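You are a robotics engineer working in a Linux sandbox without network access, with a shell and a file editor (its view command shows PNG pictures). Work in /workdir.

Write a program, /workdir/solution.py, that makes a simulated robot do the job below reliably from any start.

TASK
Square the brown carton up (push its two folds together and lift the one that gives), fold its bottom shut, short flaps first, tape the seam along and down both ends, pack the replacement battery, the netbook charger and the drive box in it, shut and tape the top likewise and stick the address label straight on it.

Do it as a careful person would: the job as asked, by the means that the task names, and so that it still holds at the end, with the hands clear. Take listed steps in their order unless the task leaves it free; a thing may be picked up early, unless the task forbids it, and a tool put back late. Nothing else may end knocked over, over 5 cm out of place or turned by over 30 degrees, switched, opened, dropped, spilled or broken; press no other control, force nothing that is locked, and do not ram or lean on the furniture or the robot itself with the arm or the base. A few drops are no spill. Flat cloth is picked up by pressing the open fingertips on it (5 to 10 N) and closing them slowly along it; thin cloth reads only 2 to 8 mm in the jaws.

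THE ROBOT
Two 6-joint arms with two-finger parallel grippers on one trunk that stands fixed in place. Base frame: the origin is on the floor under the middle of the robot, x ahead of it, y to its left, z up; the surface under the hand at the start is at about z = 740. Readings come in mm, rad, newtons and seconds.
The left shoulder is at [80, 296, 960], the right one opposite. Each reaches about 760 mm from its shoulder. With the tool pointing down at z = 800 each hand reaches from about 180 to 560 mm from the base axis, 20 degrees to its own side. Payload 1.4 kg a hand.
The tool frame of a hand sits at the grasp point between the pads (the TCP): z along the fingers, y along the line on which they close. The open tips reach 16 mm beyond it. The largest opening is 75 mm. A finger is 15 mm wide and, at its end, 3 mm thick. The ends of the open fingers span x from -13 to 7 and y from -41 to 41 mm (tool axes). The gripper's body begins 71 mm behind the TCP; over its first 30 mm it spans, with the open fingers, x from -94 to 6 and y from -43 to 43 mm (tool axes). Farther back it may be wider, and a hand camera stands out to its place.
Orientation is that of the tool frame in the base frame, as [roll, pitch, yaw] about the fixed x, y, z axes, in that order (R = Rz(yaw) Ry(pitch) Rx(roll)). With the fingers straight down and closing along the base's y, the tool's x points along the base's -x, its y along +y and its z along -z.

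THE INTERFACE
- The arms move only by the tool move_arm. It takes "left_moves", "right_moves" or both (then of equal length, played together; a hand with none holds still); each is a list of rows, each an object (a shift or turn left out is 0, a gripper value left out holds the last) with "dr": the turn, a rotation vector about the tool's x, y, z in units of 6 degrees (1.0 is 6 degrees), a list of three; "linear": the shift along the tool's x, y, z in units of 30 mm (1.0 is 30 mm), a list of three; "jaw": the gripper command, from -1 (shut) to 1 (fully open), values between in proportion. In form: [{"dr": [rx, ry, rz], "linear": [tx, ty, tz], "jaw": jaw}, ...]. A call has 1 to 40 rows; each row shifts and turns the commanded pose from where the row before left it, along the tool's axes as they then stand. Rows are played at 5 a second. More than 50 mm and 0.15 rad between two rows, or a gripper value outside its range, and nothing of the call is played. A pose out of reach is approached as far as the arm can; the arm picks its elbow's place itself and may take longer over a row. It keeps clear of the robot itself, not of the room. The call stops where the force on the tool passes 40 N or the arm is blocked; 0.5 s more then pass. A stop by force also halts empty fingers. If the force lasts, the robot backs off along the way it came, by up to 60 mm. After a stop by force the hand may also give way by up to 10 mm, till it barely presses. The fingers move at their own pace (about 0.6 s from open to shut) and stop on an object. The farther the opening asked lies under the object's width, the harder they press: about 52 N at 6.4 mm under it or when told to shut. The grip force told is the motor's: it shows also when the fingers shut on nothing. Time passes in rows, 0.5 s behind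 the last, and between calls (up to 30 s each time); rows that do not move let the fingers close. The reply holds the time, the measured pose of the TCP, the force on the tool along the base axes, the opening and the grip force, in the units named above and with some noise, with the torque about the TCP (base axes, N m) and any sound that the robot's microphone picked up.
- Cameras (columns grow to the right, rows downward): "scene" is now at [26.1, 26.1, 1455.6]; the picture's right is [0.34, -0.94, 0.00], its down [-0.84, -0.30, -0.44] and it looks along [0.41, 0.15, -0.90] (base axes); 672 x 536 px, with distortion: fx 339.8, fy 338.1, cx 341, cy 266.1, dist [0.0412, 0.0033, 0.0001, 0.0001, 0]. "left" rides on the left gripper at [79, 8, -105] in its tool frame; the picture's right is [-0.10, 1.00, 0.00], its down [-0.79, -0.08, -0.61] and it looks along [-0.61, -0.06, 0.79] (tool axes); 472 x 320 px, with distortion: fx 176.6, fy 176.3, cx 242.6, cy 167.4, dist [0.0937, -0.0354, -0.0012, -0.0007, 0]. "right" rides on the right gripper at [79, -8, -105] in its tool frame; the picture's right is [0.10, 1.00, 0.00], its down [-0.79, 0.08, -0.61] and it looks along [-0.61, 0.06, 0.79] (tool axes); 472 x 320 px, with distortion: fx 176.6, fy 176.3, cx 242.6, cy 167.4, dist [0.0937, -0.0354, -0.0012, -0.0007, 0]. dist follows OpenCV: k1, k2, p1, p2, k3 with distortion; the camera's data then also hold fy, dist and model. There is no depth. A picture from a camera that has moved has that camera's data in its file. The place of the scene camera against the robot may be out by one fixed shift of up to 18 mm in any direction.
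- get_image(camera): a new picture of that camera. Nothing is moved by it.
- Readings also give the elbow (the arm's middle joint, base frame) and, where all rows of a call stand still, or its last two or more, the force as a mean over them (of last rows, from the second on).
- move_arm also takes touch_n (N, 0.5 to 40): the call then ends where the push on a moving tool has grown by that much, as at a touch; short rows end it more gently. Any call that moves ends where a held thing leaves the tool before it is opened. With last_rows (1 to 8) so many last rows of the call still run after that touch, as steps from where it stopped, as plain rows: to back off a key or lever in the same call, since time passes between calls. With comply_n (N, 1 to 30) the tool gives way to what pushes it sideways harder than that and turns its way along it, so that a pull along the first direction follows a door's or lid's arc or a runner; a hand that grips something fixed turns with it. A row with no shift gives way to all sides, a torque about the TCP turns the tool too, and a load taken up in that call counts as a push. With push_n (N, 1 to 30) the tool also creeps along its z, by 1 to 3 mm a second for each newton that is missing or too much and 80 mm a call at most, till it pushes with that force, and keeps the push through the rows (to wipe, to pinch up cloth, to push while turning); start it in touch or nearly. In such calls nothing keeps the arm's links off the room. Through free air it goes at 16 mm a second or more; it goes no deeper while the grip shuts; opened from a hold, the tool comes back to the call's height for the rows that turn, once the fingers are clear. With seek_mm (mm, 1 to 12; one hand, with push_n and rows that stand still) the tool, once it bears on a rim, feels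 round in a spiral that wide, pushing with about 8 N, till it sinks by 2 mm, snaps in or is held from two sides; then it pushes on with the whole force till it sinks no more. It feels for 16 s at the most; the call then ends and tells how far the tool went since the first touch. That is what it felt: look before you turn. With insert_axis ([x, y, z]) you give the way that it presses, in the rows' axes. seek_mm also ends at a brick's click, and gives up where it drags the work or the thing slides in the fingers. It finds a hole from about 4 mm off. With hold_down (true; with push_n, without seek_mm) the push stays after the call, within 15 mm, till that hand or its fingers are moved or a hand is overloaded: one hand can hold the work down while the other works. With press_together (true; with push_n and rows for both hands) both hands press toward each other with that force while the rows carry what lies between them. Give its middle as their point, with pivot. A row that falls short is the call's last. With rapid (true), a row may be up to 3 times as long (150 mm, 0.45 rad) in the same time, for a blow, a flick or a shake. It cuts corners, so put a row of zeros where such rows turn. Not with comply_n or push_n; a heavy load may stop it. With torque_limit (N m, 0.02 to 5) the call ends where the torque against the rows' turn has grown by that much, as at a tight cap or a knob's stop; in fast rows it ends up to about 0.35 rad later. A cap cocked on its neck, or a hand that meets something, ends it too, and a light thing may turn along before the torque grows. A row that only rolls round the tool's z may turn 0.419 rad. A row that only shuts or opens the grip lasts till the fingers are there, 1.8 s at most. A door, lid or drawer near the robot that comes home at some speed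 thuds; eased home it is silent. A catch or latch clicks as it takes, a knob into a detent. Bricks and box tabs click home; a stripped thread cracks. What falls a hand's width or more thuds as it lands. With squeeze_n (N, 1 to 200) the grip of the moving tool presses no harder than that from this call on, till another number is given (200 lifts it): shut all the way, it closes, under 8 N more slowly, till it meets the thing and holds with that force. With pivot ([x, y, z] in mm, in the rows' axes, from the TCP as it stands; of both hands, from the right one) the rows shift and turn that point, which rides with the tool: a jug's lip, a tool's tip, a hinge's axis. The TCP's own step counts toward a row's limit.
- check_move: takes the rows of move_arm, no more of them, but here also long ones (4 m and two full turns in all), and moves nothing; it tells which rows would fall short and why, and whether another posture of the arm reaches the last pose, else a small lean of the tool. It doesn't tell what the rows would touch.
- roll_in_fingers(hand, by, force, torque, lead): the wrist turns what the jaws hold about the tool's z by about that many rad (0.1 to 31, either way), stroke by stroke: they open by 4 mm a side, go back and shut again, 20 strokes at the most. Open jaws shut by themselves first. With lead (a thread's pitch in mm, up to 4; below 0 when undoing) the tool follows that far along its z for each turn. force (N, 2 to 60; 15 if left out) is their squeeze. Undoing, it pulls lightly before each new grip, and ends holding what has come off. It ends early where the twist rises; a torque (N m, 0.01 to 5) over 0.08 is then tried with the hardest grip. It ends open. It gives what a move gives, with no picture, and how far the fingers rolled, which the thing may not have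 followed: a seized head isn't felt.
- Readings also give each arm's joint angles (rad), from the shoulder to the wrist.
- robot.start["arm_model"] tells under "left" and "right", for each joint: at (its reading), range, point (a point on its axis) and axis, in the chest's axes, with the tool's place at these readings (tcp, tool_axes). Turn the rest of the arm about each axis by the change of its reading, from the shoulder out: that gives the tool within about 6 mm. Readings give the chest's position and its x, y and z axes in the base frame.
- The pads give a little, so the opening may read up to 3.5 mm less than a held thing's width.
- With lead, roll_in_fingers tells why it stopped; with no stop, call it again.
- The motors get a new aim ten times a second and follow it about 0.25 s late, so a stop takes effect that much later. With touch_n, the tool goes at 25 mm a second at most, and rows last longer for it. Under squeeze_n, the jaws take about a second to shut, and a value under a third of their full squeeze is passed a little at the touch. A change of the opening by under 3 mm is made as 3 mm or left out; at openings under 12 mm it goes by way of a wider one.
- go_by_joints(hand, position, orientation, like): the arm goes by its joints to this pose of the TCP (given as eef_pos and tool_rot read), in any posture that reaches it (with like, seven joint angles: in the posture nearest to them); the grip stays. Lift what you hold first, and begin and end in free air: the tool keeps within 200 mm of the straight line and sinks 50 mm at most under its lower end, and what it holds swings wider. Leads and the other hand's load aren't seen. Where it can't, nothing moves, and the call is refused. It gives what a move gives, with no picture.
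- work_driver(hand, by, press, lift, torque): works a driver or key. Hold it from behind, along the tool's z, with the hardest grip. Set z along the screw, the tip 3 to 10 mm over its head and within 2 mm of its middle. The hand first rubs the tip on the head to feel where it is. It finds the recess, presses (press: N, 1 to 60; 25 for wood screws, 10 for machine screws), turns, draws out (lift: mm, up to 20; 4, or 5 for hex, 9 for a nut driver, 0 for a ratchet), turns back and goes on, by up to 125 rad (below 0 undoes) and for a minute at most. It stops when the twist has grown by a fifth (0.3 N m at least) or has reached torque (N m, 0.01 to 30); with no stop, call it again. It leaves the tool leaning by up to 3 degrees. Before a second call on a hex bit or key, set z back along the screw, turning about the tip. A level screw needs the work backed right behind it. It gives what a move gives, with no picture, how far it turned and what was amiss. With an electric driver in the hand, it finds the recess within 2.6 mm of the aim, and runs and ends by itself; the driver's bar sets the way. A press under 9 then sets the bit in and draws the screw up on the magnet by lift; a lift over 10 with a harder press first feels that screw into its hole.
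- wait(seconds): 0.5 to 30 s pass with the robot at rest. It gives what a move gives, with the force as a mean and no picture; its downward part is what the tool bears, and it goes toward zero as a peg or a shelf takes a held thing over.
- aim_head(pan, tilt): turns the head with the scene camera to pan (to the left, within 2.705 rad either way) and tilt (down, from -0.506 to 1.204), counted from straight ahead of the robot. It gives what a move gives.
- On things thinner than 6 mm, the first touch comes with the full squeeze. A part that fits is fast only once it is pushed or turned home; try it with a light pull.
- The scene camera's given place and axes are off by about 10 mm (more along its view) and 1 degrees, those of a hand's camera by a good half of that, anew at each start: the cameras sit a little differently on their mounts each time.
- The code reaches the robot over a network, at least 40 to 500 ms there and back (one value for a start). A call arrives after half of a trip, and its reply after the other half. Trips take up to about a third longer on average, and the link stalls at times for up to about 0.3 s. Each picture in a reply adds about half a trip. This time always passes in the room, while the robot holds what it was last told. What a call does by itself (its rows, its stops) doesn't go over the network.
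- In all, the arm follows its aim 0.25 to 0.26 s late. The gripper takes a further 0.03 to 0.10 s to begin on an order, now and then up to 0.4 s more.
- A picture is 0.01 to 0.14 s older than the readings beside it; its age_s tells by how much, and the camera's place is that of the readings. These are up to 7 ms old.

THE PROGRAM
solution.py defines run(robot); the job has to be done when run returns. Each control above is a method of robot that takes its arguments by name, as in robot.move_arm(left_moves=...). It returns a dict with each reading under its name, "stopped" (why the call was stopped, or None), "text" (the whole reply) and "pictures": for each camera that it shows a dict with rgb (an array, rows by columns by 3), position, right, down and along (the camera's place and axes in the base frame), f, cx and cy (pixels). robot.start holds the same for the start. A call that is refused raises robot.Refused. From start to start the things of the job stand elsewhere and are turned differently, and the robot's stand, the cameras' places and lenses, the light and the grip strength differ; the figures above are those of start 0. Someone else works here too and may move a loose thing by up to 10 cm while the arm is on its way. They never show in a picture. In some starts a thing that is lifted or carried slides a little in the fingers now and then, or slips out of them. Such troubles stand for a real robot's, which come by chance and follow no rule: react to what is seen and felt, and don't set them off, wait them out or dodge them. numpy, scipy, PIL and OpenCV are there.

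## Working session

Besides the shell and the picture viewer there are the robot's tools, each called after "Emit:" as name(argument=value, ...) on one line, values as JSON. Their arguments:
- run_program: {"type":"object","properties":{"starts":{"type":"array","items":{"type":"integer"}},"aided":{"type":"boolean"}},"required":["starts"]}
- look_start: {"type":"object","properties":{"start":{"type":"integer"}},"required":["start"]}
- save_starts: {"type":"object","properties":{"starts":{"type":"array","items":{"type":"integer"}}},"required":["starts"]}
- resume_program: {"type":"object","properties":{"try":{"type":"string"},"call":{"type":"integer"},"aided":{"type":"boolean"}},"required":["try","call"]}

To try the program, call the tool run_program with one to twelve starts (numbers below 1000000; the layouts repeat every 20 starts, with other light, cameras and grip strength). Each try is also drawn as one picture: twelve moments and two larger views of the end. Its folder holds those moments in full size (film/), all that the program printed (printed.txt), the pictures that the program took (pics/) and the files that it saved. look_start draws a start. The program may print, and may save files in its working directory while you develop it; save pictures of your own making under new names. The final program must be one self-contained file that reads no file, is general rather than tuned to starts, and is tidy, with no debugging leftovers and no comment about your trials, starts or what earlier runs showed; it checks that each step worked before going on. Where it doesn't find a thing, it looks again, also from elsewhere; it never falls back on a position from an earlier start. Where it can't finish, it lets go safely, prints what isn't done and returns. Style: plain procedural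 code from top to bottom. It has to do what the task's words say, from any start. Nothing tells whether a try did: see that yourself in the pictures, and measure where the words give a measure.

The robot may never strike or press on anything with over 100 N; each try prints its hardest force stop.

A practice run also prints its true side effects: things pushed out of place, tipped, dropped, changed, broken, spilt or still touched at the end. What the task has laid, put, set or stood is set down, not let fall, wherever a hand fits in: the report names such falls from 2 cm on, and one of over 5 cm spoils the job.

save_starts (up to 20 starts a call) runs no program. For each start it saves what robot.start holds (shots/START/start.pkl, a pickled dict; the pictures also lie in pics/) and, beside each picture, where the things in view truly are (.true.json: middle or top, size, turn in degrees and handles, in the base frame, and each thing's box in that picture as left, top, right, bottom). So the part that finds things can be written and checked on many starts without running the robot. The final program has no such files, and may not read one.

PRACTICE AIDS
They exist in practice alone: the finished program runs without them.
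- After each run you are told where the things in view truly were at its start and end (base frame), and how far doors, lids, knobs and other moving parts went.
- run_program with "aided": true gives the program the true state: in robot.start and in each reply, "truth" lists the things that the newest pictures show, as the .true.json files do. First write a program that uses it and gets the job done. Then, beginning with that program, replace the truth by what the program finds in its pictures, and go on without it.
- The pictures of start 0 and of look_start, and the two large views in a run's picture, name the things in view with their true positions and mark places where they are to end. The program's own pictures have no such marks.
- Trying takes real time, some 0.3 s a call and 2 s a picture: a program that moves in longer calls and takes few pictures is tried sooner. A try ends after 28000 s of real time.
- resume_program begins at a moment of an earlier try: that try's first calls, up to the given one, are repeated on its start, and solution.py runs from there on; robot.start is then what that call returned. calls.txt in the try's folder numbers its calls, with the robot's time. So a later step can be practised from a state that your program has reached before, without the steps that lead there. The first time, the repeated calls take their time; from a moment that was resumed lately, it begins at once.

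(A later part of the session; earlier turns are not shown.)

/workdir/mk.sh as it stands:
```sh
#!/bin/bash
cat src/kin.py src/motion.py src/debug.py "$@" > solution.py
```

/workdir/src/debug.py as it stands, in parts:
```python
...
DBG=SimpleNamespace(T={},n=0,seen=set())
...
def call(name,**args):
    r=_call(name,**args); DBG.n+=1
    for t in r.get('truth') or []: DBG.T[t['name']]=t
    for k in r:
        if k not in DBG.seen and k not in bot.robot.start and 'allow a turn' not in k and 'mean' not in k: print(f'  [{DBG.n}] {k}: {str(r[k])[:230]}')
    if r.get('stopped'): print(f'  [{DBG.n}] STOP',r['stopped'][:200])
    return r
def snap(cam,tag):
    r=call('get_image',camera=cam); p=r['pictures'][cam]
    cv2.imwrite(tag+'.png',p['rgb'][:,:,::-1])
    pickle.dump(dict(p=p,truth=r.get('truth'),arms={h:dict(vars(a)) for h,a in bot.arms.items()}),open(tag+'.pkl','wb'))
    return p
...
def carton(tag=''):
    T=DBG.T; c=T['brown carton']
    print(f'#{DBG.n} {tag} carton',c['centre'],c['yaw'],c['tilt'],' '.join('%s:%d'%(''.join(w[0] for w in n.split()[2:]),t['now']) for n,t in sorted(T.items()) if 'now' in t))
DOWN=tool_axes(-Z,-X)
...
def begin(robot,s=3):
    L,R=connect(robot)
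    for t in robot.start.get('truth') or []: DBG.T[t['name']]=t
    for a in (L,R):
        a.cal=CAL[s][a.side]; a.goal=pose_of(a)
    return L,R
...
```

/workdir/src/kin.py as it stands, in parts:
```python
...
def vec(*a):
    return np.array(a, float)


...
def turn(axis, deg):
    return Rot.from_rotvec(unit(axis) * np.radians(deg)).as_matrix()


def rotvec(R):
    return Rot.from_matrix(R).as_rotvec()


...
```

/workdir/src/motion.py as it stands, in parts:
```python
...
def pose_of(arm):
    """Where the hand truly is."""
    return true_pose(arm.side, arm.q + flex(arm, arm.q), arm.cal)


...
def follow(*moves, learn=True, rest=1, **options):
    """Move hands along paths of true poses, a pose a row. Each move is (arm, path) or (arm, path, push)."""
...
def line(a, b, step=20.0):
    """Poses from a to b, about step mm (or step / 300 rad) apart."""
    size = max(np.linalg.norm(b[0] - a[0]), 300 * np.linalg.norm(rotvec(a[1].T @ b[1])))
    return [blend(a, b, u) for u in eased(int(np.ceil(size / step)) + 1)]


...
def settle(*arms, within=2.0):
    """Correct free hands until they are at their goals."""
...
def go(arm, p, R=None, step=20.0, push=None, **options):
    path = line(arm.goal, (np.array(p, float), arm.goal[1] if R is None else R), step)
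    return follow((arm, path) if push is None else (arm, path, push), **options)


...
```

View /workdir/tmp/m.png

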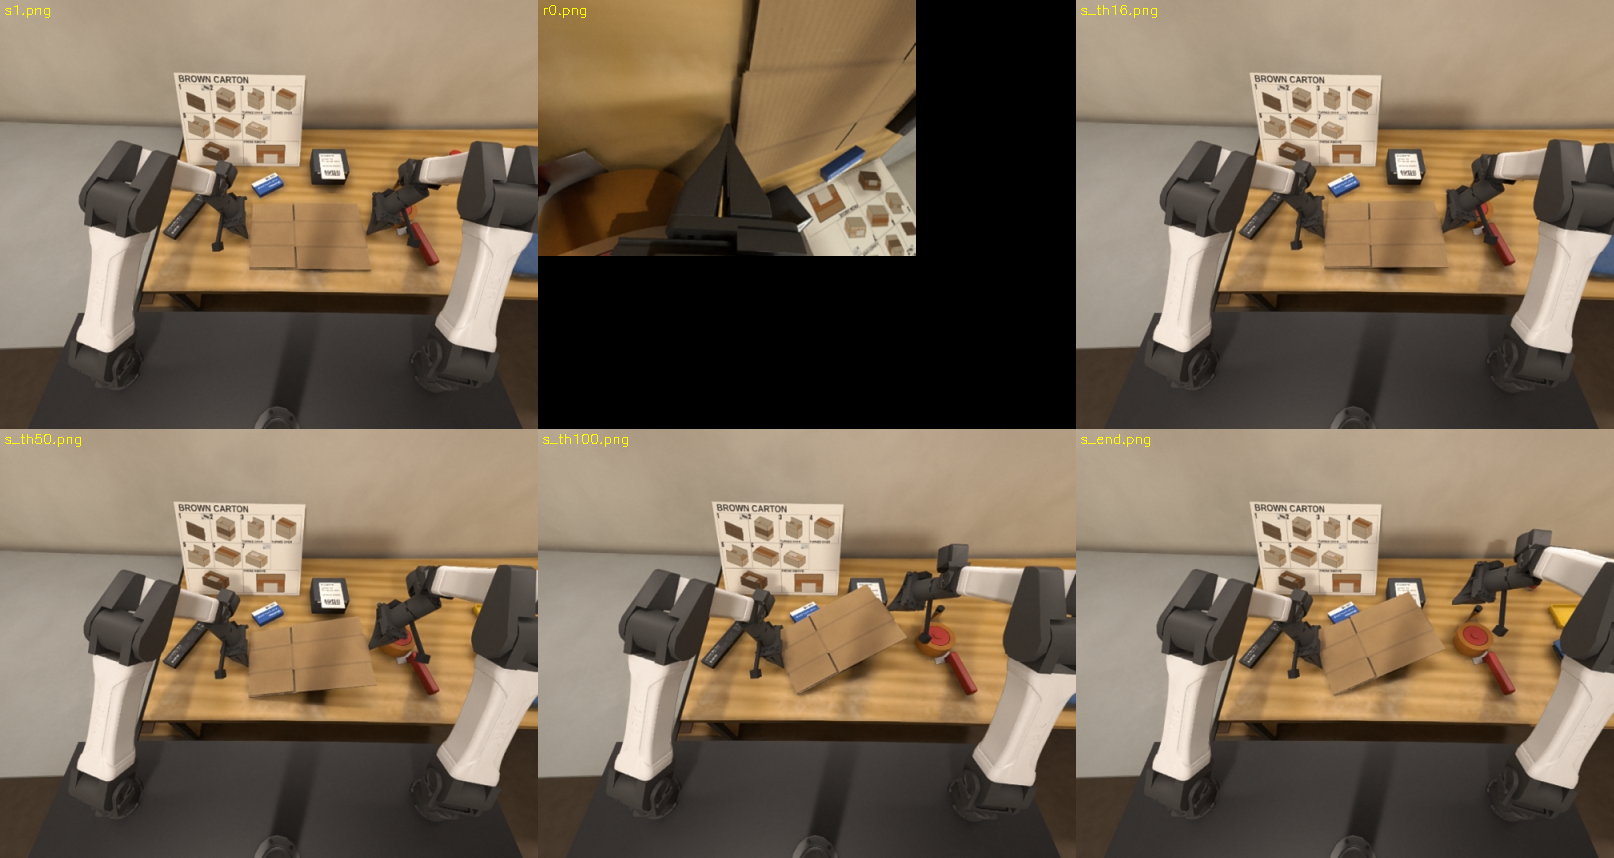

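```bash
cd /workdir; sed -i "s/and 'mean' not in k:/and 'mean' not in k and k not in('taken','stops so far') and 'stopped in' not in k:/" src/debug.py
cat >> src/debug.py <<'E'
def brief(arm,tag=''):
    p,R=pose_of(arm)
    print(f'   {tag} {arm.side[0]} p',p,'err',p-arm.goal[0],np.degrees(rotvec(R@arm.goal[1].T)),'F',arm.force)
E
cat > exp/e7.py <<'E'
def run(robot):
    L,R=begin(robot)
    follow((L,line(L.goal,(vec(300,400,950),DOWN))),(R,line(R.goal,(vec(330,-330,950),DOWN))))
    call('aim_head',pan=0,tilt=1.0); snap('scene','s0')
    L.jaw=R.jaw=0
    RL=turn(X,-22)@DOWN; RR=turn(X,10)@DOWN
    pl=vec(420,80+16,757); pr=vec(420,-280-14,752)
    follow((L,line(L.goal,(pl+Z*40,RL))),(R,line(R.goal,(pr+Z*40,RR)))); settle(L,R)
    follow((L,line(L.goal,(pl,RL),8)),(R,line(R.goal,(pr,RR),8)))
    pl=pl-Y*6; pr=pr+Y*7
    for f in (4,12,20,28,34):
        follow((L,line(L.goal,(pl,RL),3)*1+[(pl,RL)]*4,-Y*f),(R,line(R.goal,(pr,RR),3)+[(pr,RR)]*4,Y*f),learn=False); brief(L);brief(R); carton('push%d'%f)
        if DBG.T['brown carton left wall']['now']>4: break
    snap('right','r0'); snap('left','l0'); snap('scene','s1')
    for dz in (6,12,20,35):
        go(R,pr+Z*dz,step=3,learn=False); brief(R); carton('lift%d'%dz)
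    snap('scene','s2'); snap('right','r1')
E
./mk.sh exp/e7.py
```

```text
(no output)
```

Emit:
run_program(starts=[3], aided=true)

```text
start 3: the program ran to its end; ended at 33 s after 23 calls; force stops 0; side effects: spares carton is still touched; picture: runs/009_start3/film.png
truly, at the start (base frame, mm): brown carton middle [420.0, -30.0, 742.0], turned -90.0 degrees; replacement battery middle [490.0, 289.0, 749.0], turned -27.0 degrees; brown carton inside top [380.0, -30.0, 813.0], turned -90.0 degrees; netbook charger middle [488.0, 151.0, 754.0], turned -9.0 degrees; drive box middle [614.0, 28.0, 751.0], turned 123.0 degrees; address label middle [650.0, -190.0, 815.0], turned -90.0 degrees; brown carton back bottom flap middle [339.0, -170.0, 751.0], turned to 0.0 degrees (shut 90.0, open 0.0); brown carton front bottom flap middle [339.0, -30.0, 742.0], turned to 0.0 degrees (shut 90.0, open 0.0); brown carton back wall middle [420.0, -170.0, 751.0], turned to 178.0 degrees (shut 90.0, open 0.0); brown carton left bottom flap middle [343.0, 10.0, 748.0], turned to 0.0 degrees (shut 90.0, open 0.0); brown carton left wall middle [420.0, 10.0, 748.0], turned to 2.0 degrees (shut 90.0, open 0.0); brown carton back top flap middle [501.0, -170.0, 751.0], turned to 0.0 degrees (shut 90.0, open 0.0); brown carton front top flap middle [501.0, -30.0, 742.0], turned to 0.0 degrees (shut 90.0, open 0.0); brown carton left top flap middle [497.0, 10.0, 748.0], turned to 0.0 degrees (shut 90.0, open 0.0); red tape gun middle [464.0, -406.0, 769.0], turned 10.0 degrees; label feeder middle [676.0, -190.0, 777.0], turned -90.0 degrees
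truly, at the end (base frame, mm): brown carton middle [418.0, -28.0, 742.0], turned -91.0 degrees; replacement battery middle [490.0, 289.0, 749.0], turned -27.0 degrees; brown carton inside top [379.0, -27.0, 814.0], turned -91.0 degrees; netbook charger middle [488.0, 151.0, 754.0], turned -9.0 degrees; drive box middle [614.0, 28.0, 751.0], turned 123.0 degrees; address label middle [650.0, -190.0, 815.0], turned -90.0 degrees; brown carton left wall middle [419.0, 13.0, 748.0], turned to 2.0 degrees (shut 90.0, open 0.0); brown carton right wall middle [415.0, -208.0, 744.0], turned to 2.0 degrees (shut 90.0, open 0.0); brown carton left top flap middle [496.0, 11.0, 748.0], turned to 0.0 degrees (shut 90.0, open 0.0); brown carton left bottom flap middle [341.0, 14.0, 748.0], turned to 0.0 degrees (shut 90.0, open 0.0); brown carton right bottom flap middle [338.0, -206.0, 744.0], turned to -0.0 degrees (shut 90.0, open 0.0); brown carton back wall middle [416.0, -167.0, 751.0], turned to 178.0 degrees (shut 90.0, open 0.0); red tape gun middle [464.0, -406.0, 769.0], turned 10.0 degrees; brown carton front top flap middle [500.0, -29.0, 742.0], turned to -0.0 degrees (shut 90.0, open 0.0); brown carton back top flap middle [497.0, -169.0, 751.0], turned to 0.0 degrees (shut 90.0, open 0.0); brown carton front bottom flap middle [337.0, -26.0, 742.0], turned to -0.0 degrees (shut 90.0, open 0.0)
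truly, parts that move: brown carton back bottom flap turns from 90 (shut) to 0 (open) degrees: 0 at the start, 0 to 0 on the way, 0 at the end; brown carton front bottom flap turns from 90 (shut) to 0 (open) degrees: 0 at the start, 0 to 0 on the way, -0 at the end; brown carton back wall turns from 90 (shut) to 0 (open) degrees: 178 at the start, 178 to 178 on the way, 178 at the end; brown carton left bottom flap turns from 90 (shut) to 0 (open) degrees: 0 at the start, 0 to 0 on the way, 0 at the end; brown carton left wall turns from 90 (shut) to 0 (open) degrees: 2 at the start, 2 to 2 on the way, 2 at the end; brown carton back top flap turns from 90 (shut) to 0 (open) degrees: 0 at the start, 0 to 0 on the way, 0 at the end; brown carton front top flap turns from 90 (shut) to 0 (open) degrees: 0 at the start, 0 to 0 on the way, -0 at the end; brown carton left top flap turns from 90 (shut) to 0 (open) degrees: 0 at the start, 0 to 0 on the way, 0 at the end
    l p [421.7  90.5 760.4] err [1.7 0.5 3.4] [-0.1 -0.4 -0. ] F [-7.3  8.8  4.2]
    r p [ 418.5 -280.2  753.3] err [-1.5  6.8  1.3] [ 1.4  0.7 -0.1] F [-4.4 -4.7  1.3]
#10 push4 carton [420.0, -26.0, 742.0] -90.0 0 bbf:0 btf:0 bw:178 fbf:0 ftf:0 lbf:0 ltf:0 lw:2
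    l p [422.   88.7 760.9] err [ 2.  -1.3  3.9] [-0.4 -0.4 -0.1] F [-3.9 14.8  4. ]
    r p [ 419.6 -279.1  753.7] err [-0.4  7.9  1.7] [ 1.6  0.5 -0. ] F [  5.6 -10.2  -1.2]
#11 push12 carton [420.0, -26.0, 742.0] -90.0 0 bbf:0 btf:0 bw:178 fbf:0 ftf:0 lbf:0 ltf:0 lw:2
    l p [421.3  86.2 761.3] err [ 1.3 -3.8  4.3] [-0.8 -0.4 -0.2] F [ 0.9 21.   6.8]
    r p [ 418.8 -276.6  753.9] err [-1.2 10.4  1.9] [2.  0.6 0.1] F [  5.4 -17.4   0.4]
#12 push20 carton [420.0, -26.0, 742.0] -90.0 0 bbf:0 btf:0 bw:178 fbf:0 ftf:0 lbf:0 ltf:0 lw:2
    l p [421.2  84.5 762.1] err [ 1.2 -5.5  5.1] [-1.1 -0.4 -0.3] F [ 2.7 26.4  6. ]
    r p [ 418.3 -274.3  754.1] err [-1.7 12.7  2.1] [2.4 0.7 0.2] F [  7.5 -24.4   0.7]
#13 push28 carton [420.0, -26.0, 742.0] -90.0 0 bbf:0 btf:0 bw:178 fbf:0 ftf:0 lbf:0 ltf:0 lw:2
  [14] STOP stopped in row 6 (right hand): the arm was blocked; the commanded pose is now the measured one
    l p [422.3  89.9 761.1] err [0. 0. 0.] [0. 0. 0.] F [0.2 1.9 2.2]
    r p [ 418.7 -280.2  753.3] err [0. 0. 0.] [0. 0. 0.] F [-0.2 -2.1  1.6]
#14 push34 carton [420.0, -26.0, 742.0] -90.0 0 bbf:0 btf:0 bw:178 fbf:0 ftf:0 lbf:0 ltf:0 lw:2
    r p [ 416.  -283.9  757.4] err [-4.   3.1 -0.6] [-0.   0.9  0.7] F [-2.3  1.2 -2.2]
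#18 lift6 carton [419.0, -27.0, 743.0] -91.0 0 bbf:0 btf:0 bw:178 fbf:0 ftf:0 lbf:0 ltf:0 lw:2 rbf:0 rw:2
    r p [ 414.6 -284.1  759.5] err [-5.4  2.9 -4.5] [-0.   1.6  0.2] F [-1.3 -1.  -3.1]
#19 lift12 carton [419.0, -27.0, 743.0] -91.0 1 bbf:0 btf:0 bw:178 fbf:0 ftf:0 lbf:0 ltf:0 lw:2 rbf:0 rw:2
    r p [ 415.2 -284.   768.1] err [-4.8  3.  -3.9] [0.2 1.5 0.5] F [ 0.5  0.9 -3.9]
#20 lift20 carton [418.0, -27.0, 742.0] -91.0 0 bbf:0 btf:0 bw:178 fbf:0 ftf:0 lbf:0 ltf:0 lw:2 rbf:0 rw:2
    r p [ 415.3 -284.1  783.4] err [-4.7  2.9 -3.6] [0.2 1.6 0.6] F [ 0.7  1.5 -3.2]
#21 lift35 carton [418.0, -28.0, 742.0] -91.0 0 bbf:0 btf:0 bw:178 fbf:0 ftf:0 lbf:0 ltf:0 lw:2 rbf:0 rw:2
```

```bash
cd /workdir && ls -la . src exp runs 2>/dev/null | head -100
```

```text
.:
total 84
drwxr-xr-x  9 agent agent  4096 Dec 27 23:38 .
drwxr-xr-x 22 root  root   4096 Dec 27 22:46 ..
-rw-r--r--  1 agent agent  3061 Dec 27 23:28 cal0.py
-rw-r--r--  1 agent agent  2184 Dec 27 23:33 cal1.py
-rw-r--r--  1 agent agent  2135 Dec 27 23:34 cal2.py
-rw-r--r--  1 agent agent  1394 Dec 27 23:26 dev.py
drwxr-xr-x  2 agent agent  4096 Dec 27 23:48 exp
-rwxr-xr-x  1 agent agent    35 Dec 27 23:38 last.sh
-rwxr-xr-x  1 agent agent    73 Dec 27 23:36 mk.sh
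-rw-r--r--  1 agent agent   796 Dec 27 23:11 montage.py
drwxr-xr-x  2 agent agent  4096 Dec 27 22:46 pics
drwxr-xr-x 11 agent agent  4096 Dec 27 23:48 runs
drwxr-xr-x 22 agent agent  4096 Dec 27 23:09 shots
-rw-r--r--  1 agent agent 14318 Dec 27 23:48 solution.py
drwxr-xr-x  2 agent agent  4096 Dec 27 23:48 src
drwxr-xr-x  3 agent agent  4096 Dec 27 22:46 start0
drwxr-xr-x  2 agent agent  4096 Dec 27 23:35 tmp

exp:
total 36
drwxr-xr-x 2 agent agent 4096 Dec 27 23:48 .
drwxr-xr-x 9 agent agent 4096 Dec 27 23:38 ..
-rw-r--r-- 1 agent agent 2234 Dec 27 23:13 e1.py
-rw-r--r-- 1 agent agent 1499 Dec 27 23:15 e2.py
-rw-r--r-- 1 agent agent 1280 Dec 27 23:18 e3.py
-rw-r--r-- 1 agent agent 1634 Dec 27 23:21 e4.py
-rw-r--r-- 1 agent agent 1013 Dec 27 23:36 e5.py
-rw-r--r-- 1 agent agent 1194 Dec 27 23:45 e6.py
-rw-r--r-- 1 agent agent  927 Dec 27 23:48 e7.py

runs:
total 44
drwxr-xr-x 11 agent agent 4096 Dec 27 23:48 .
drwxr-xr-x  9 agent agent 4096 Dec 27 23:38 ..
drwxr-xr-x  3 agent agent 4096 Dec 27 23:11 002_start6
drwxr-xr-x  4 agent agent 4096 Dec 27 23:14 003_start0
drwxr-xr-x  4 agent agent 4096 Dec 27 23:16 004_start14
drwxr-xr-x  4 agent agent 4096 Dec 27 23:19 005_start14
drwxr-xr-x  4 agent agent 4096 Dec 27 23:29 006_start14
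drwxr-xr-x  4 agent agent 4096 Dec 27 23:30 006_start3
drwxr-xr-x  4 agent agent 4096 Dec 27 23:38 007_start3
drwxr-xr-x  4 agent agent 4096 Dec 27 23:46 008_start3
drwxr-xr-x  4 agent agent 4096 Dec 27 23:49 009_start3

src:
total 40
drwxr-xr-x 2 agent agent 4096 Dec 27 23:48 .
drwxr-xr-x 9 agent agent 4096 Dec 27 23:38 ..
-rw-r--r-- 1 agent agent  523 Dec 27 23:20 cam0.py
-rw-r--r-- 1 agent agent 2453 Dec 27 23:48 debug.py
-rw-r--r-- 1 agent agent 4742 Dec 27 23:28 edge0.py
-rw-r--r-- 1 agent agent 2915 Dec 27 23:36 kin.py
-rw-r--r-- 1 agent agent 8023 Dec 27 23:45 motion.py
-rw-r--r-- 1 agent agent 4022 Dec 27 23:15 motion0.py
```

```bash
cd /workdir && cat src/kin.py src/motion.py src/debug.py mk.sh last.sh exp/e7.py
```

```text
from types import SimpleNamespace

import numpy as np
import cv2
from scipy.spatial.transform import Rotation as Rot

X, Y, Z = np.eye(3)
SIDES = ("left", "right")
JOINT_LO = np.array([-2.583, -1.536, 0.035, -1.536, 0.035, -2.059])
JOINT_HI = np.array([3.019, 2.059, 3.054, 1.536, 3.107, 2.059])


def vec(*a):
    return np.array(a, float)


def unit(v):
    return np.asarray(v, float) / np.linalg.norm(v)


def turn(axis, deg):
    return Rot.from_rotvec(unit(axis) * np.radians(deg)).as_matrix()


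def rotvec(R):
    return Rot.from_matrix(R).as_rotvec()


def tool_axes(z, x):
    """Tool orientation with the fingers along z and the camera side as near to x as can be."""
    z = unit(z)
    x = unit(np.asarray(x, float) - z * np.dot(x, z))
    return np.column_stack([x, np.cross(z, x), z])


def _ry(a):
    c, s = np.cos(a), np.sin(a)
    return np.array([[c, 0, s], [0, 1, 0], [-s, 0, c]])


def _rz(a):
    c, s = np.cos(a), np.sin(a)
    return np.array([[c, -s, 0], [s, c, 0], [0, 0, 1]])


def _rx(a):
    c, s = np.cos(a), np.sin(a)
    return np.array([[1, 0, 0], [0, c, -s], [0, s, c]])


TOOL0 = np.array([[0., 0, 1], [0, 1, 0], [-1, 0, 0]])


def forward(side, q):
    """TCP pose, and a point and the axis of each of the six joints."""
    s = 1 if side == "left" else -1
    p, R = vec(60, 300 * s, 960), _rz(-s * q[0])
    pts, axes = [p], [-s * Z]
    for step, a in ((vec(20, 0, 0), q[1]), (vec(0, 0, 264), q[2] - np.pi / 2), (vec(245, 0, 60), q[3])):
        p = p + R @ step
        R = R @ _ry(a)
        pts.append(p)
        axes.append(R[:, 1])
    p = p + R @ vec(74, 0, 0)
    pts += [p, p]
    axes.append(s * R[:, 2])
    R = R @ _rz(s * (q[4] - np.pi / 2))
    axes.append(-s * R[:, 0])
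    R = R @ _rx(-s * q[5])
    return p + R @ vec(166.3, 0, -44), R @ TOOL0, np.array(pts), np.array(axes)


def wrap(a):
    return (a + np.pi) % (2 * np.pi) - np.pi


def inverse(side, p, R):
    """Joint angles for a TCP pose and their least distance from a limit in rad (negative: out of reach)."""
    s = 1 if side == "left" else -1
    w = p - R @ vec(44, 0, 166.3) - vec(60, 300 * s, 960)
    yaw = np.arctan2(w[1], w[0])
    H = _rz(-yaw) @ R @ TOOL0.T
    pitch = np.arctan2(-H[2, 0], H[0, 0])
    swing = np.arcsin(np.clip(H[1, 0], -1, 1))
    K = (_ry(pitch) @ _rz(swing)).T @ H
    roll = np.arctan2(K[2, 1], K[1, 1])
    r = np.hypot(w[0], w[1]) - 20 - 74 * np.cos(pitch)
    h = w[2] + 74 * np.sin(pitch)
    a, b, d = 264.0, np.hypot(245, 60), np.hypot(r, h)
    cos_elbow = (d * d - a * a - b * b) / (2 * a * b)
    bend = np.arccos(np.clip(cos_elbow, -1, 1))
    q2 = np.arctan2(r, h) - np.arctan2(b * np.sin(bend), a + b * np.cos(bend))
    q3 = bend + np.arctan2(60, 245)
    q = vec(-s * yaw, q2, q3, wrap(pitch - q2 - q3 + np.pi / 2), np.pi / 2 + s * swing, -s * roll)
    margin = min(np.min(q - JOINT_LO), np.min(JOINT_HI - q), (a + b - d) / 100)
    return q, margin

# ---------------------------------------------------------------- moving the soft arms

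STICTION = np.radians([0.35, 1.15, 0.95, 1.2, 0.95, 0.9])    # how far a joint's aim must lead it
LAG = vec(0, 0, 0, 1.1, 1.1, 1.1)                            # the wrist trails by this many rows
STIFFNESS = vec(80, 80, 80, 10, 10, 10)                      # N m / rad
FLEX = np.radians([0, 0.03, 0, 0.8, 0.8, 0.8])               # rad / N m, not seen by the readings

bot = SimpleNamespace(robot=None, reply=None, arms={})


class Trouble(Exception):
    """A step of the job did not work."""


def call(name, **args):
    reply = getattr(bot.robot, name)(**args)
    take_readings(reply)
    return reply


def take_readings(reply):
    if "left_eef_pos" not in reply:
        return
    bot.reply = reply
    for arm in bot.arms.values():
        p = np.array(reply[arm.side + "_eef_pos"])
        R = Rot.from_euler("xyz", reply[arm.side + "_tool_rot"]).as_matrix()
        told = np.array(reply[arm.side + "_joint angles"])[[0, 1, 3, 4, 5, 6]]
        solved = inverse(arm.side, p, R)[0]
        arm.q = (told + solved) / 2 if np.abs(told - solved).max() < 0.006 else told
        arm.width = reply[arm.side + "_gripper_width"]
        arm.force = np.array(reply[arm.side + "_ft_force"])


def connect(robot):
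    bot.robot = robot
    bot.arms = {side: SimpleNamespace(side=side, bias=np.zeros(6), drive=np.zeros(6), cal=np.zeros(15),
                                      load=None, push=np.zeros(3), jaw=75.0) for side in SIDES}
    take_readings(robot.start)
    for arm in bot.arms.values():
        arm.aim = forward(arm.side, arm.q)[:2]
        arm.goal = pose_of(arm)
    return bot.arms["left"], bot.arms["right"]


def joint_torques(arm, q, force, at):
    """Torques that a force at a tool point puts on the joints."""
    p, R, pts, axes = forward(arm.side, q)
    return (np.cross(p + R @ at - pts, force) * axes).sum(1) / 1000


def load_torques(arm, q):
    return joint_torques(arm, q, -Z * arm.load[0], arm.load[1]) if arm.load else np.zeros(6)


def flex(arm, q):
    return FLEX * (joint_torques(arm, q, -Z * 9.0, vec(-38, 0, -110)) + load_torques(arm, q))


def true_pose(side, q, cal):
    p, R = forward(side, q + cal[:6])[:2]
    return p + cal[6:9], R


def pose_of(arm):
    """Where the hand truly is."""
    return true_pose(arm.side, arm.q + flex(arm, arm.q), arm.cal)


def joints_for(arm, p, R):
    """The readings at which the hand truly has this pose, and their distance from the limits."""
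    q, margin = inverse(arm.side, p - arm.cal[6:9], R)
    q = q - arm.cal[:6] - flex(arm, q)
    return q, min(margin + 0.1, np.min(q - JOINT_LO), np.min(JOINT_HI - q)) if margin > 0 else margin


def extra_aim(arm, q, push):
    """How far the aim must lie off the joints to bear the load and to push with a force."""
    return (joint_torques(arm, q, push, vec(0, 0, 10)) - load_torques(arm, q)) / STIFFNESS


def aims_for(arm, path, push):
    """Aim poses, one for each pose of the path, that make up for friction, lag and load."""
    qs = np.array([joints_for(arm, p, R)[0] for p, R in path])
    drive, last, aims = arm.drive.copy(), arm.q, []
    speed = np.diff(np.vstack([qs[:1], qs, qs[-1:]]), axis=0)
    for i, q in enumerate(qs):
        moving = np.abs(q - last) > 0.0017
        drive = np.where(moving, np.clip(drive + np.sign(q - last), -1, 1), drive)
        drive = np.where(~moving & (np.abs(drive) < 1) & (drive != arm.drive), np.sign(drive - arm.drive), drive)
        last = np.where(moving, q, last)
        force = arm.push + (push - arm.push) * min(1, (i + 1) / min(4, len(qs)))
        q = q + arm.bias + drive * STICTION + LAG * (speed[i] + speed[i + 1]) / 2 + extra_aim(arm, q, force)
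        q = np.clip(q, JOINT_LO + 0.012, JOINT_HI - 0.012)
        q[2] = max(q[2], 0.36)
        aims.append((forward(arm.side, q)[:2], drive))
    return aims


def row_count(a, b):
    return int(max(1, np.ceil(np.linalg.norm(b[0] - a[0]) / 48), np.ceil(np.linalg.norm(rotvec(a[1].T @ b[1])) / 0.145)))


def blend(a, b, u):
    return a[0] + (b[0] - a[0]) * u, a[1] @ Rot.from_rotvec(rotvec(a[1].T @ b[1]) * u).as_matrix()


def row_between(a, b, jaw):
    return {"linear": (a[1].T @ (b[0] - a[0]) / 30).tolist(),
            "dr": (np.degrees(rotvec(a[1].T @ b[1])) / 6).tolist(), "jaw": float(np.clip(jaw / 37.5 - 1, -1, 1))}


def follow(*moves, learn=True, rest=1, **options):
    """Move hands along paths of true poses, a pose a row. Each move is (arm, path) or (arm, path, push)."""
    n = max(len(m[1]) for m in moves) + rest
    arms = [m[0] for m in moves]
    before = [arm.q for arm in arms]
    plans = []
    for arm, path, *push in moves:
        push = np.array(push[0], float) if push else arm.push
        plans.append(aims_for(arm, list(path) + [path[-1]] * (n - len(path)), push))
        arm.goal, arm.push = path[-1], push
    steps = [[(arm.aim, arm.drive) for arm in arms]]
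    for i in range(n):
        last = steps[-1]
        parts = max(row_count(a[0], plan[i][0]) for a, plan in zip(last, plans))
        for k in range(1, parts + 1):
            steps.append([(blend(a[0], plan[i][0], k / parts), plan[i][1]) for a, plan in zip(last, plans)])
    stopped = None
    for first in range(0, len(steps) - 1, 40):
        part = steps[first:first + 41]
        rows = {arm.side + "_moves": [row_between(a[k][0], b[k][0], arm.jaw) for a, b in zip(part, part[1:])]
                for k, arm in enumerate(arms)}
        reply = call("move_arm", **rows, **options)
        for k, arm in enumerate(arms):
            arm.aim, arm.drive = part[-1][k]
        stopped = reply["stopped"] or next((reply[key] for key in reply if "out of reach" in key), None)
        if stopped:
            for arm in arms:
                arm.aim, arm.drive = forward(arm.side, arm.q)[:2], np.zeros(6)
                arm.goal, arm.bias, arm.push = pose_of(arm), np.zeros(6), np.zeros(3)
            return stopped
    if learn:
        for arm, q0 in zip(arms, before):
            lead = inverse(arm.side, *arm.aim)[0] - arm.q - extra_aim(arm, arm.q, arm.push)
            slid = (arm.q - q0) * arm.drive > 0.002
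            arm.bias = np.where(slid, lead - arm.drive * STICTION, np.clip(arm.bias, lead - STICTION, lead + STICTION))
            arm.bias = np.where(~slid & ((joints_for(arm, *arm.goal)[0] - arm.q) * arm.drive > 0.002),
                                lead - arm.drive * STICTION, arm.bias)
    return None


def eased(n):
    u = np.arange(1, n + 1) / n
    return u * u * (3 - 2 * u) * 0.6 + u * 0.4


def line(a, b, step=20.0):
    """Poses from a to b, about step mm (or step / 300 rad) apart."""
    size = max(np.linalg.norm(b[0] - a[0]), 300 * np.linalg.norm(rotvec(a[1].T @ b[1])))
    return [blend(a, b, u) for u in eased(int(np.ceil(size / step)) + 1)]


def swing(arm, a, b, step=0.07):
    """Poses from a to b with the joints turning evenly."""
    qa, qb = (inverse(arm.side, p - arm.cal[6:9], R)[0] for p, R in (a, b))
    size = max(np.abs(qb - qa).max(), np.linalg.norm(b[0] - a[0]) / 350)
    poses = [forward(arm.side, qa + (qb - qa) * u)[:2] for u in eased(int(np.ceil(size / step)) + 1)]
    return [(p + arm.cal[6:9], R) for p, R in poses]


def miss(arm):
    p, R = pose_of(arm)
    return np.linalg.norm(p - arm.goal[0]) + 60 * np.linalg.norm(rotvec(R.T @ arm.goal[1]))


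def settle(*arms, within=2.0):
    """Correct free hands until they are at their goals."""
    for _ in range(4):
        off = [arm for arm in arms if miss(arm) > within]
        if not off:
            break
        follow(*[(arm, [arm.goal]) for arm in off], rest=2)


def go(arm, p, R=None, step=20.0, push=None, **options):
    path = line(arm.goal, (np.array(p, float), arm.goal[1] if R is None else R), step)
    return follow((arm, path) if push is None else (arm, path, push), **options)


def set_jaw(arm, width, **options):
    arm.jaw = width
    return call("move_arm", **{arm.side + "_moves": [row_between(arm.aim, arm.aim, width)] * 2}, **options)

import pickle
np.set_printoptions(precision=1,suppress=True,linewidth=170)
DBG=SimpleNamespace(T={},n=0,seen=set())
_call=call
def call(name,**args):
    r=_call(name,**args); DBG.n+=1
    for t in r.get('truth') or []: DBG.T[t['name']]=t
    for k in r:
        if k not in DBG.seen and k not in bot.robot.start and 'allow a turn' not in k and 'mean' not in k and k not in('taken','stops so far') and 'stopped in' not in k: print(f'  [{DBG.n}] {k}: {str(r[k])[:230]}')
    if r.get('stopped'): print(f'  [{DBG.n}] STOP',r['stopped'][:200])
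    return r
def snap(cam,tag):
    r=call('get_image',camera=cam); p=r['pictures'][cam]
    cv2.imwrite(tag+'.png',p['rgb'][:,:,::-1])
    pickle.dump(dict(p=p,truth=r.get('truth'),arms={h:dict(vars(a)) for h,a in bot.arms.items()}),open(tag+'.pkl','wb'))
    return p
def show(arm,tag=''):
    p,R=pose_of(arm)
    print(f'#{DBG.n} {tag} {arm.side[0]} p',p,'err',p-arm.goal[0],np.degrees(rotvec(R@arm.goal[1].T)),'F',arm.force,'w',arm.width,'bias',np.degrees(arm.bias))
def carton(tag=''):
    T=DBG.T; c=T['brown carton']
    print(f'#{DBG.n} {tag} carton',c['centre'],c['yaw'],c['tilt'],' '.join('%s:%d'%(''.join(w[0] for w in n.split()[2:]),t['now']) for n,t in sorted(T.items()) if 'now' in t))
DOWN=tool_axes(-Z,-X)
CAL={3:{'left':np.r_[np.radians([0.3,-0.8,0.8,-2.0,0.7,0.3]),-5,3,4,4,2,-1,np.radians([-.1,.2,-.3])],'right':np.r_[np.radians([0.7,-0.3,0.2,0.5,2.0,0.2]),2,0,-4,1,8,9,np.radians([.8,-.6,.2])]}}
def begin(robot,s=3):
    L,R=connect(robot)
    for t in robot.start.get('truth') or []: DBG.T[t['name']]=t
    for a in (L,R):
        a.cal=CAL[s][a.side]; a.goal=pose_of(a)
    return L,R
def cam_pose(h,cam,target,rollrange=range(-180,180,10),lift=0.25,floor=820):
    sg=1 if h=='left' else -1
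    al=unit(vec(-0.61,-0.06*sg,0.79)); dn=unit(vec(-0.79,-0.08*sg,-0.61))
    C=tool_axes(al-lift*dn,dn); best=None
    for a in rollrange:
        d=unit(target-cam)
        W=turn(d,a)@tool_axes(d,Z+0.01*X); R=W@C.T; p=cam-R@vec(79,8*sg,-105)
        m=inverse(h,p,R)[1]
        low=min((p+R@vec(*v))[2] for v in ((0,41,16),(0,-41,16),(-94,43,-71),(-94,-43,-71),(100,0,-105),(-44,80,-100),(-44,-80,-100)))
        sc=min(m,0.3)+min(low-floor,0)/100-abs(a)*1e-4
        if best is None or sc>best[0]: best=(sc,p,R,m,low,a)
    return best
def brief(arm,tag=''):
    p,R=pose_of(arm)
    print(f'   {tag} {arm.side[0]} p',p,'err',p-arm.goal[0],np.degrees(rotvec(R@arm.goal[1].T)),'F',arm.force)
#!/bin/bash
cat src/kin.py src/motion.py src/debug.py "$@" > solution.py
#!/bin/bash
ls -d runs/* | tail -1
def run(robot):
    L,R=begin(robot)
    follow((L,line(L.goal,(vec(300,400,950),DOWN))),(R,line(R.goal,(vec(330,-330,950),DOWN))))
    call('aim_head',pan=0,tilt=1.0); snap('scene','s0')
    L.jaw=R.jaw=0
    RL=turn(X,-22)@DOWN; RR=turn(X,10)@DOWN
    pl=vec(420,80+16,757); pr=vec(420,-280-14,752)
    follow((L,line(L.goal,(pl+Z*40,RL))),(R,line(R.goal,(pr+Z*40,RR)))); settle(L,R)
    follow((L,line(L.goal,(pl,RL),8)),(R,line(R.goal,(pr,RR),8)))
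    pl=pl-Y*6; pr=pr+Y*7
    for f in (4,12,20,28,34):
        follow((L,line(L.goal,(pl,RL),3)*1+[(pl,RL)]*4,-Y*f),(R,line(R.goal,(pr,RR),3)+[(pr,RR)]*4,Y*f),learn=False); brief(L);brief(R); carton('push%d'%f)
        if DBG.T['brown carton left wall']['now']>4: break
    snap('right','r0'); snap('left','l0'); snap('scene','s1')
    for dz in (6,12,20,35):
        go(R,pr+Z*dz,step=3,learn=False); brief(R); carton('lift%d'%dz)
    snap('scene','s2'); snap('right','r1')
```

View /workdir/start0/pics/000_scene.png

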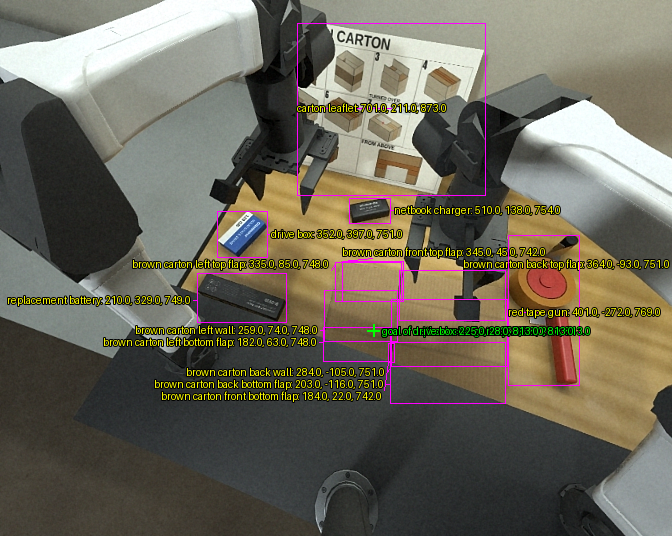

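```bash
cd /workdir && ls runs/009_start3 runs/009_start3/* && cat runs/009_start3/printed.txt && python3 -c "
import json,glob
for f in glob.glob('shots/3/pics/*scene*.true.json'):
    for t in json.load(open(f)): print(t)
"
```

```text
runs/009_start3/calls.txt
runs/009_start3/film.png
runs/009_start3/l0.pkl
runs/009_start3/l0.png
runs/009_start3/printed.txt
runs/009_start3/r0.pkl
runs/009_start3/r0.png
runs/009_start3/r1.pkl
runs/009_start3/r1.png
runs/009_start3/s0.pkl
runs/009_start3/s0.png
runs/009_start3/s1.pkl
runs/009_start3/s1.png
runs/009_start3/s2.pkl
runs/009_start3/s2.png
runs/009_start3/solution.py

runs/009_start3:
calls.txt
film
film.png
l0.pkl
l0.png
pics
printed.txt
r0.pkl
r0.png
r1.pkl
r1.png
s0.pkl
s0.png
s1.pkl
s1.png
s2.pkl
s2.png
solution.py

runs/009_start3/film:
00_0s.png
01_5s.png
02_5s.png
03_11s.png
04_16s.png
05_22s.png
06_22s.png
07_26s.png
08_32s.png
09_32s.png
10_32s.png
11_33s.png

runs/009_start3/pics:
000_left.json
000_left.png
000_right.json
000_right.png
000_scene.json
000_scene.png
003_scene.json
003_scene.png
018_right.json
018_right.png
019_left.json
019_left.png
020_scene.json
020_scene.png
026_scene.json
026_scene.png
027_right.json
027_right.png
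    l p [421.7  90.5 760.4] err [1.7 0.5 3.4] [-0.1 -0.4 -0. ] F [-7.3  8.8  4.2]
    r p [ 418.5 -280.2  753.3] err [-1.5  6.8  1.3] [ 1.4  0.7 -0.1] F [-4.4 -4.7  1.3]
#10 push4 carton [420.0, -26.0, 742.0] -90.0 0 bbf:0 btf:0 bw:178 fbf:0 ftf:0 lbf:0 ltf:0 lw:2
    l p [422.   88.7 760.9] err [ 2.  -1.3  3.9] [-0.4 -0.4 -0.1] F [-3.9 14.8  4. ]
    r p [ 419.6 -279.1  753.7] err [-0.4  7.9  1.7] [ 1.6  0.5 -0. ] F [  5.6 -10.2  -1.2]
#11 push12 carton [420.0, -26.0, 742.0] -90.0 0 bbf:0 btf:0 bw:178 fbf:0 ftf:0 lbf:0 ltf:0 lw:2
    l p [421.3  86.2 761.3] err [ 1.3 -3.8  4.3] [-0.8 -0.4 -0.2] F [ 0.9 21.   6.8]
    r p [ 418.8 -276.6  753.9] err [-1.2 10.4  1.9] [2.  0.6 0.1] F [  5.4 -17.4   0.4]
#12 push20 carton [420.0, -26.0, 742.0] -90.0 0 bbf:0 btf:0 bw:178 fbf:0 ftf:0 lbf:0 ltf:0 lw:2
    l p [421.2  84.5 762.1] err [ 1.2 -5.5  5.1] [-1.1 -0.4 -0.3] F [ 2.7 26.4  6. ]
    r p [ 418.3 -274.3  754.1] err [-1.7 12.7  2.1] [2.4 0.7 0.2] F [  7.5 -24.4   0.7]
#13 push28 carton [420.0, -26.0, 742.0] -90.0 0 bbf:0 btf:0 bw:178 fbf:0 ftf:0 lbf:0 ltf:0 lw:2
  [14] STOP stopped in row 6 (right hand): the arm was blocked; the commanded pose is now the measured one
    l p [422.3  89.9 761.1] err [0. 0. 0.] [0. 0. 0.] F [0.2 1.9 2.2]
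    r p [ 418.7 -280.2  753.3] err [0. 0. 0.] [0. 0. 0.] F [-0.2 -2.1  1.6]
#14 push34 carton [420.0, -26.0, 742.0] -90.0 0 bbf:0 btf:0 bw:178 fbf:0 ftf:0 lbf:0 ltf:0 lw:2
    r p [ 416.  -283.9  757.4] err [-4.   3.1 -0.6] [-0.   0.9  0.7] F [-2.3  1.2 -2.2]
#18 lift6 carton [419.0, -27.0, 743.0] -91.0 0 bbf:0 btf:0 bw:178 fbf:0 ftf:0 lbf:0 ltf:0 lw:2 rbf:0 rw:2
    r p [ 414.6 -284.1  759.5] err [-5.4  2.9 -4.5] [-0.   1.6  0.2] F [-1.3 -1.  -3.1]
#19 lift12 carton [419.0, -27.0, 743.0] -91.0 1 bbf:0 btf:0 bw:178 fbf:0 ftf:0 lbf:0 ltf:0 lw:2 rbf:0 rw:2
    r p [ 415.2 -284.   768.1] err [-4.8  3.  -3.9] [0.2 1.5 0.5] F [ 0.5  0.9 -3.9]
#20 lift20 carton [418.0, -27.0, 742.0] -91.0 0 bbf:0 btf:0 bw:178 fbf:0 ftf:0 lbf:0 ltf:0 lw:2 rbf:0 rw:2
    r p [ 415.3 -284.1  783.4] err [-4.7  2.9 -3.6] [0.2 1.6 0.6] F [ 0.7  1.5 -3.2]
#21 lift35 carton [418.0, -28.0, 742.0] -91.0 0 bbf:0 btf:0 bw:178 fbf:0 ftf:0 lbf:0 ltf:0 lw:2 rbf:0 rw:2
time_s
things
```

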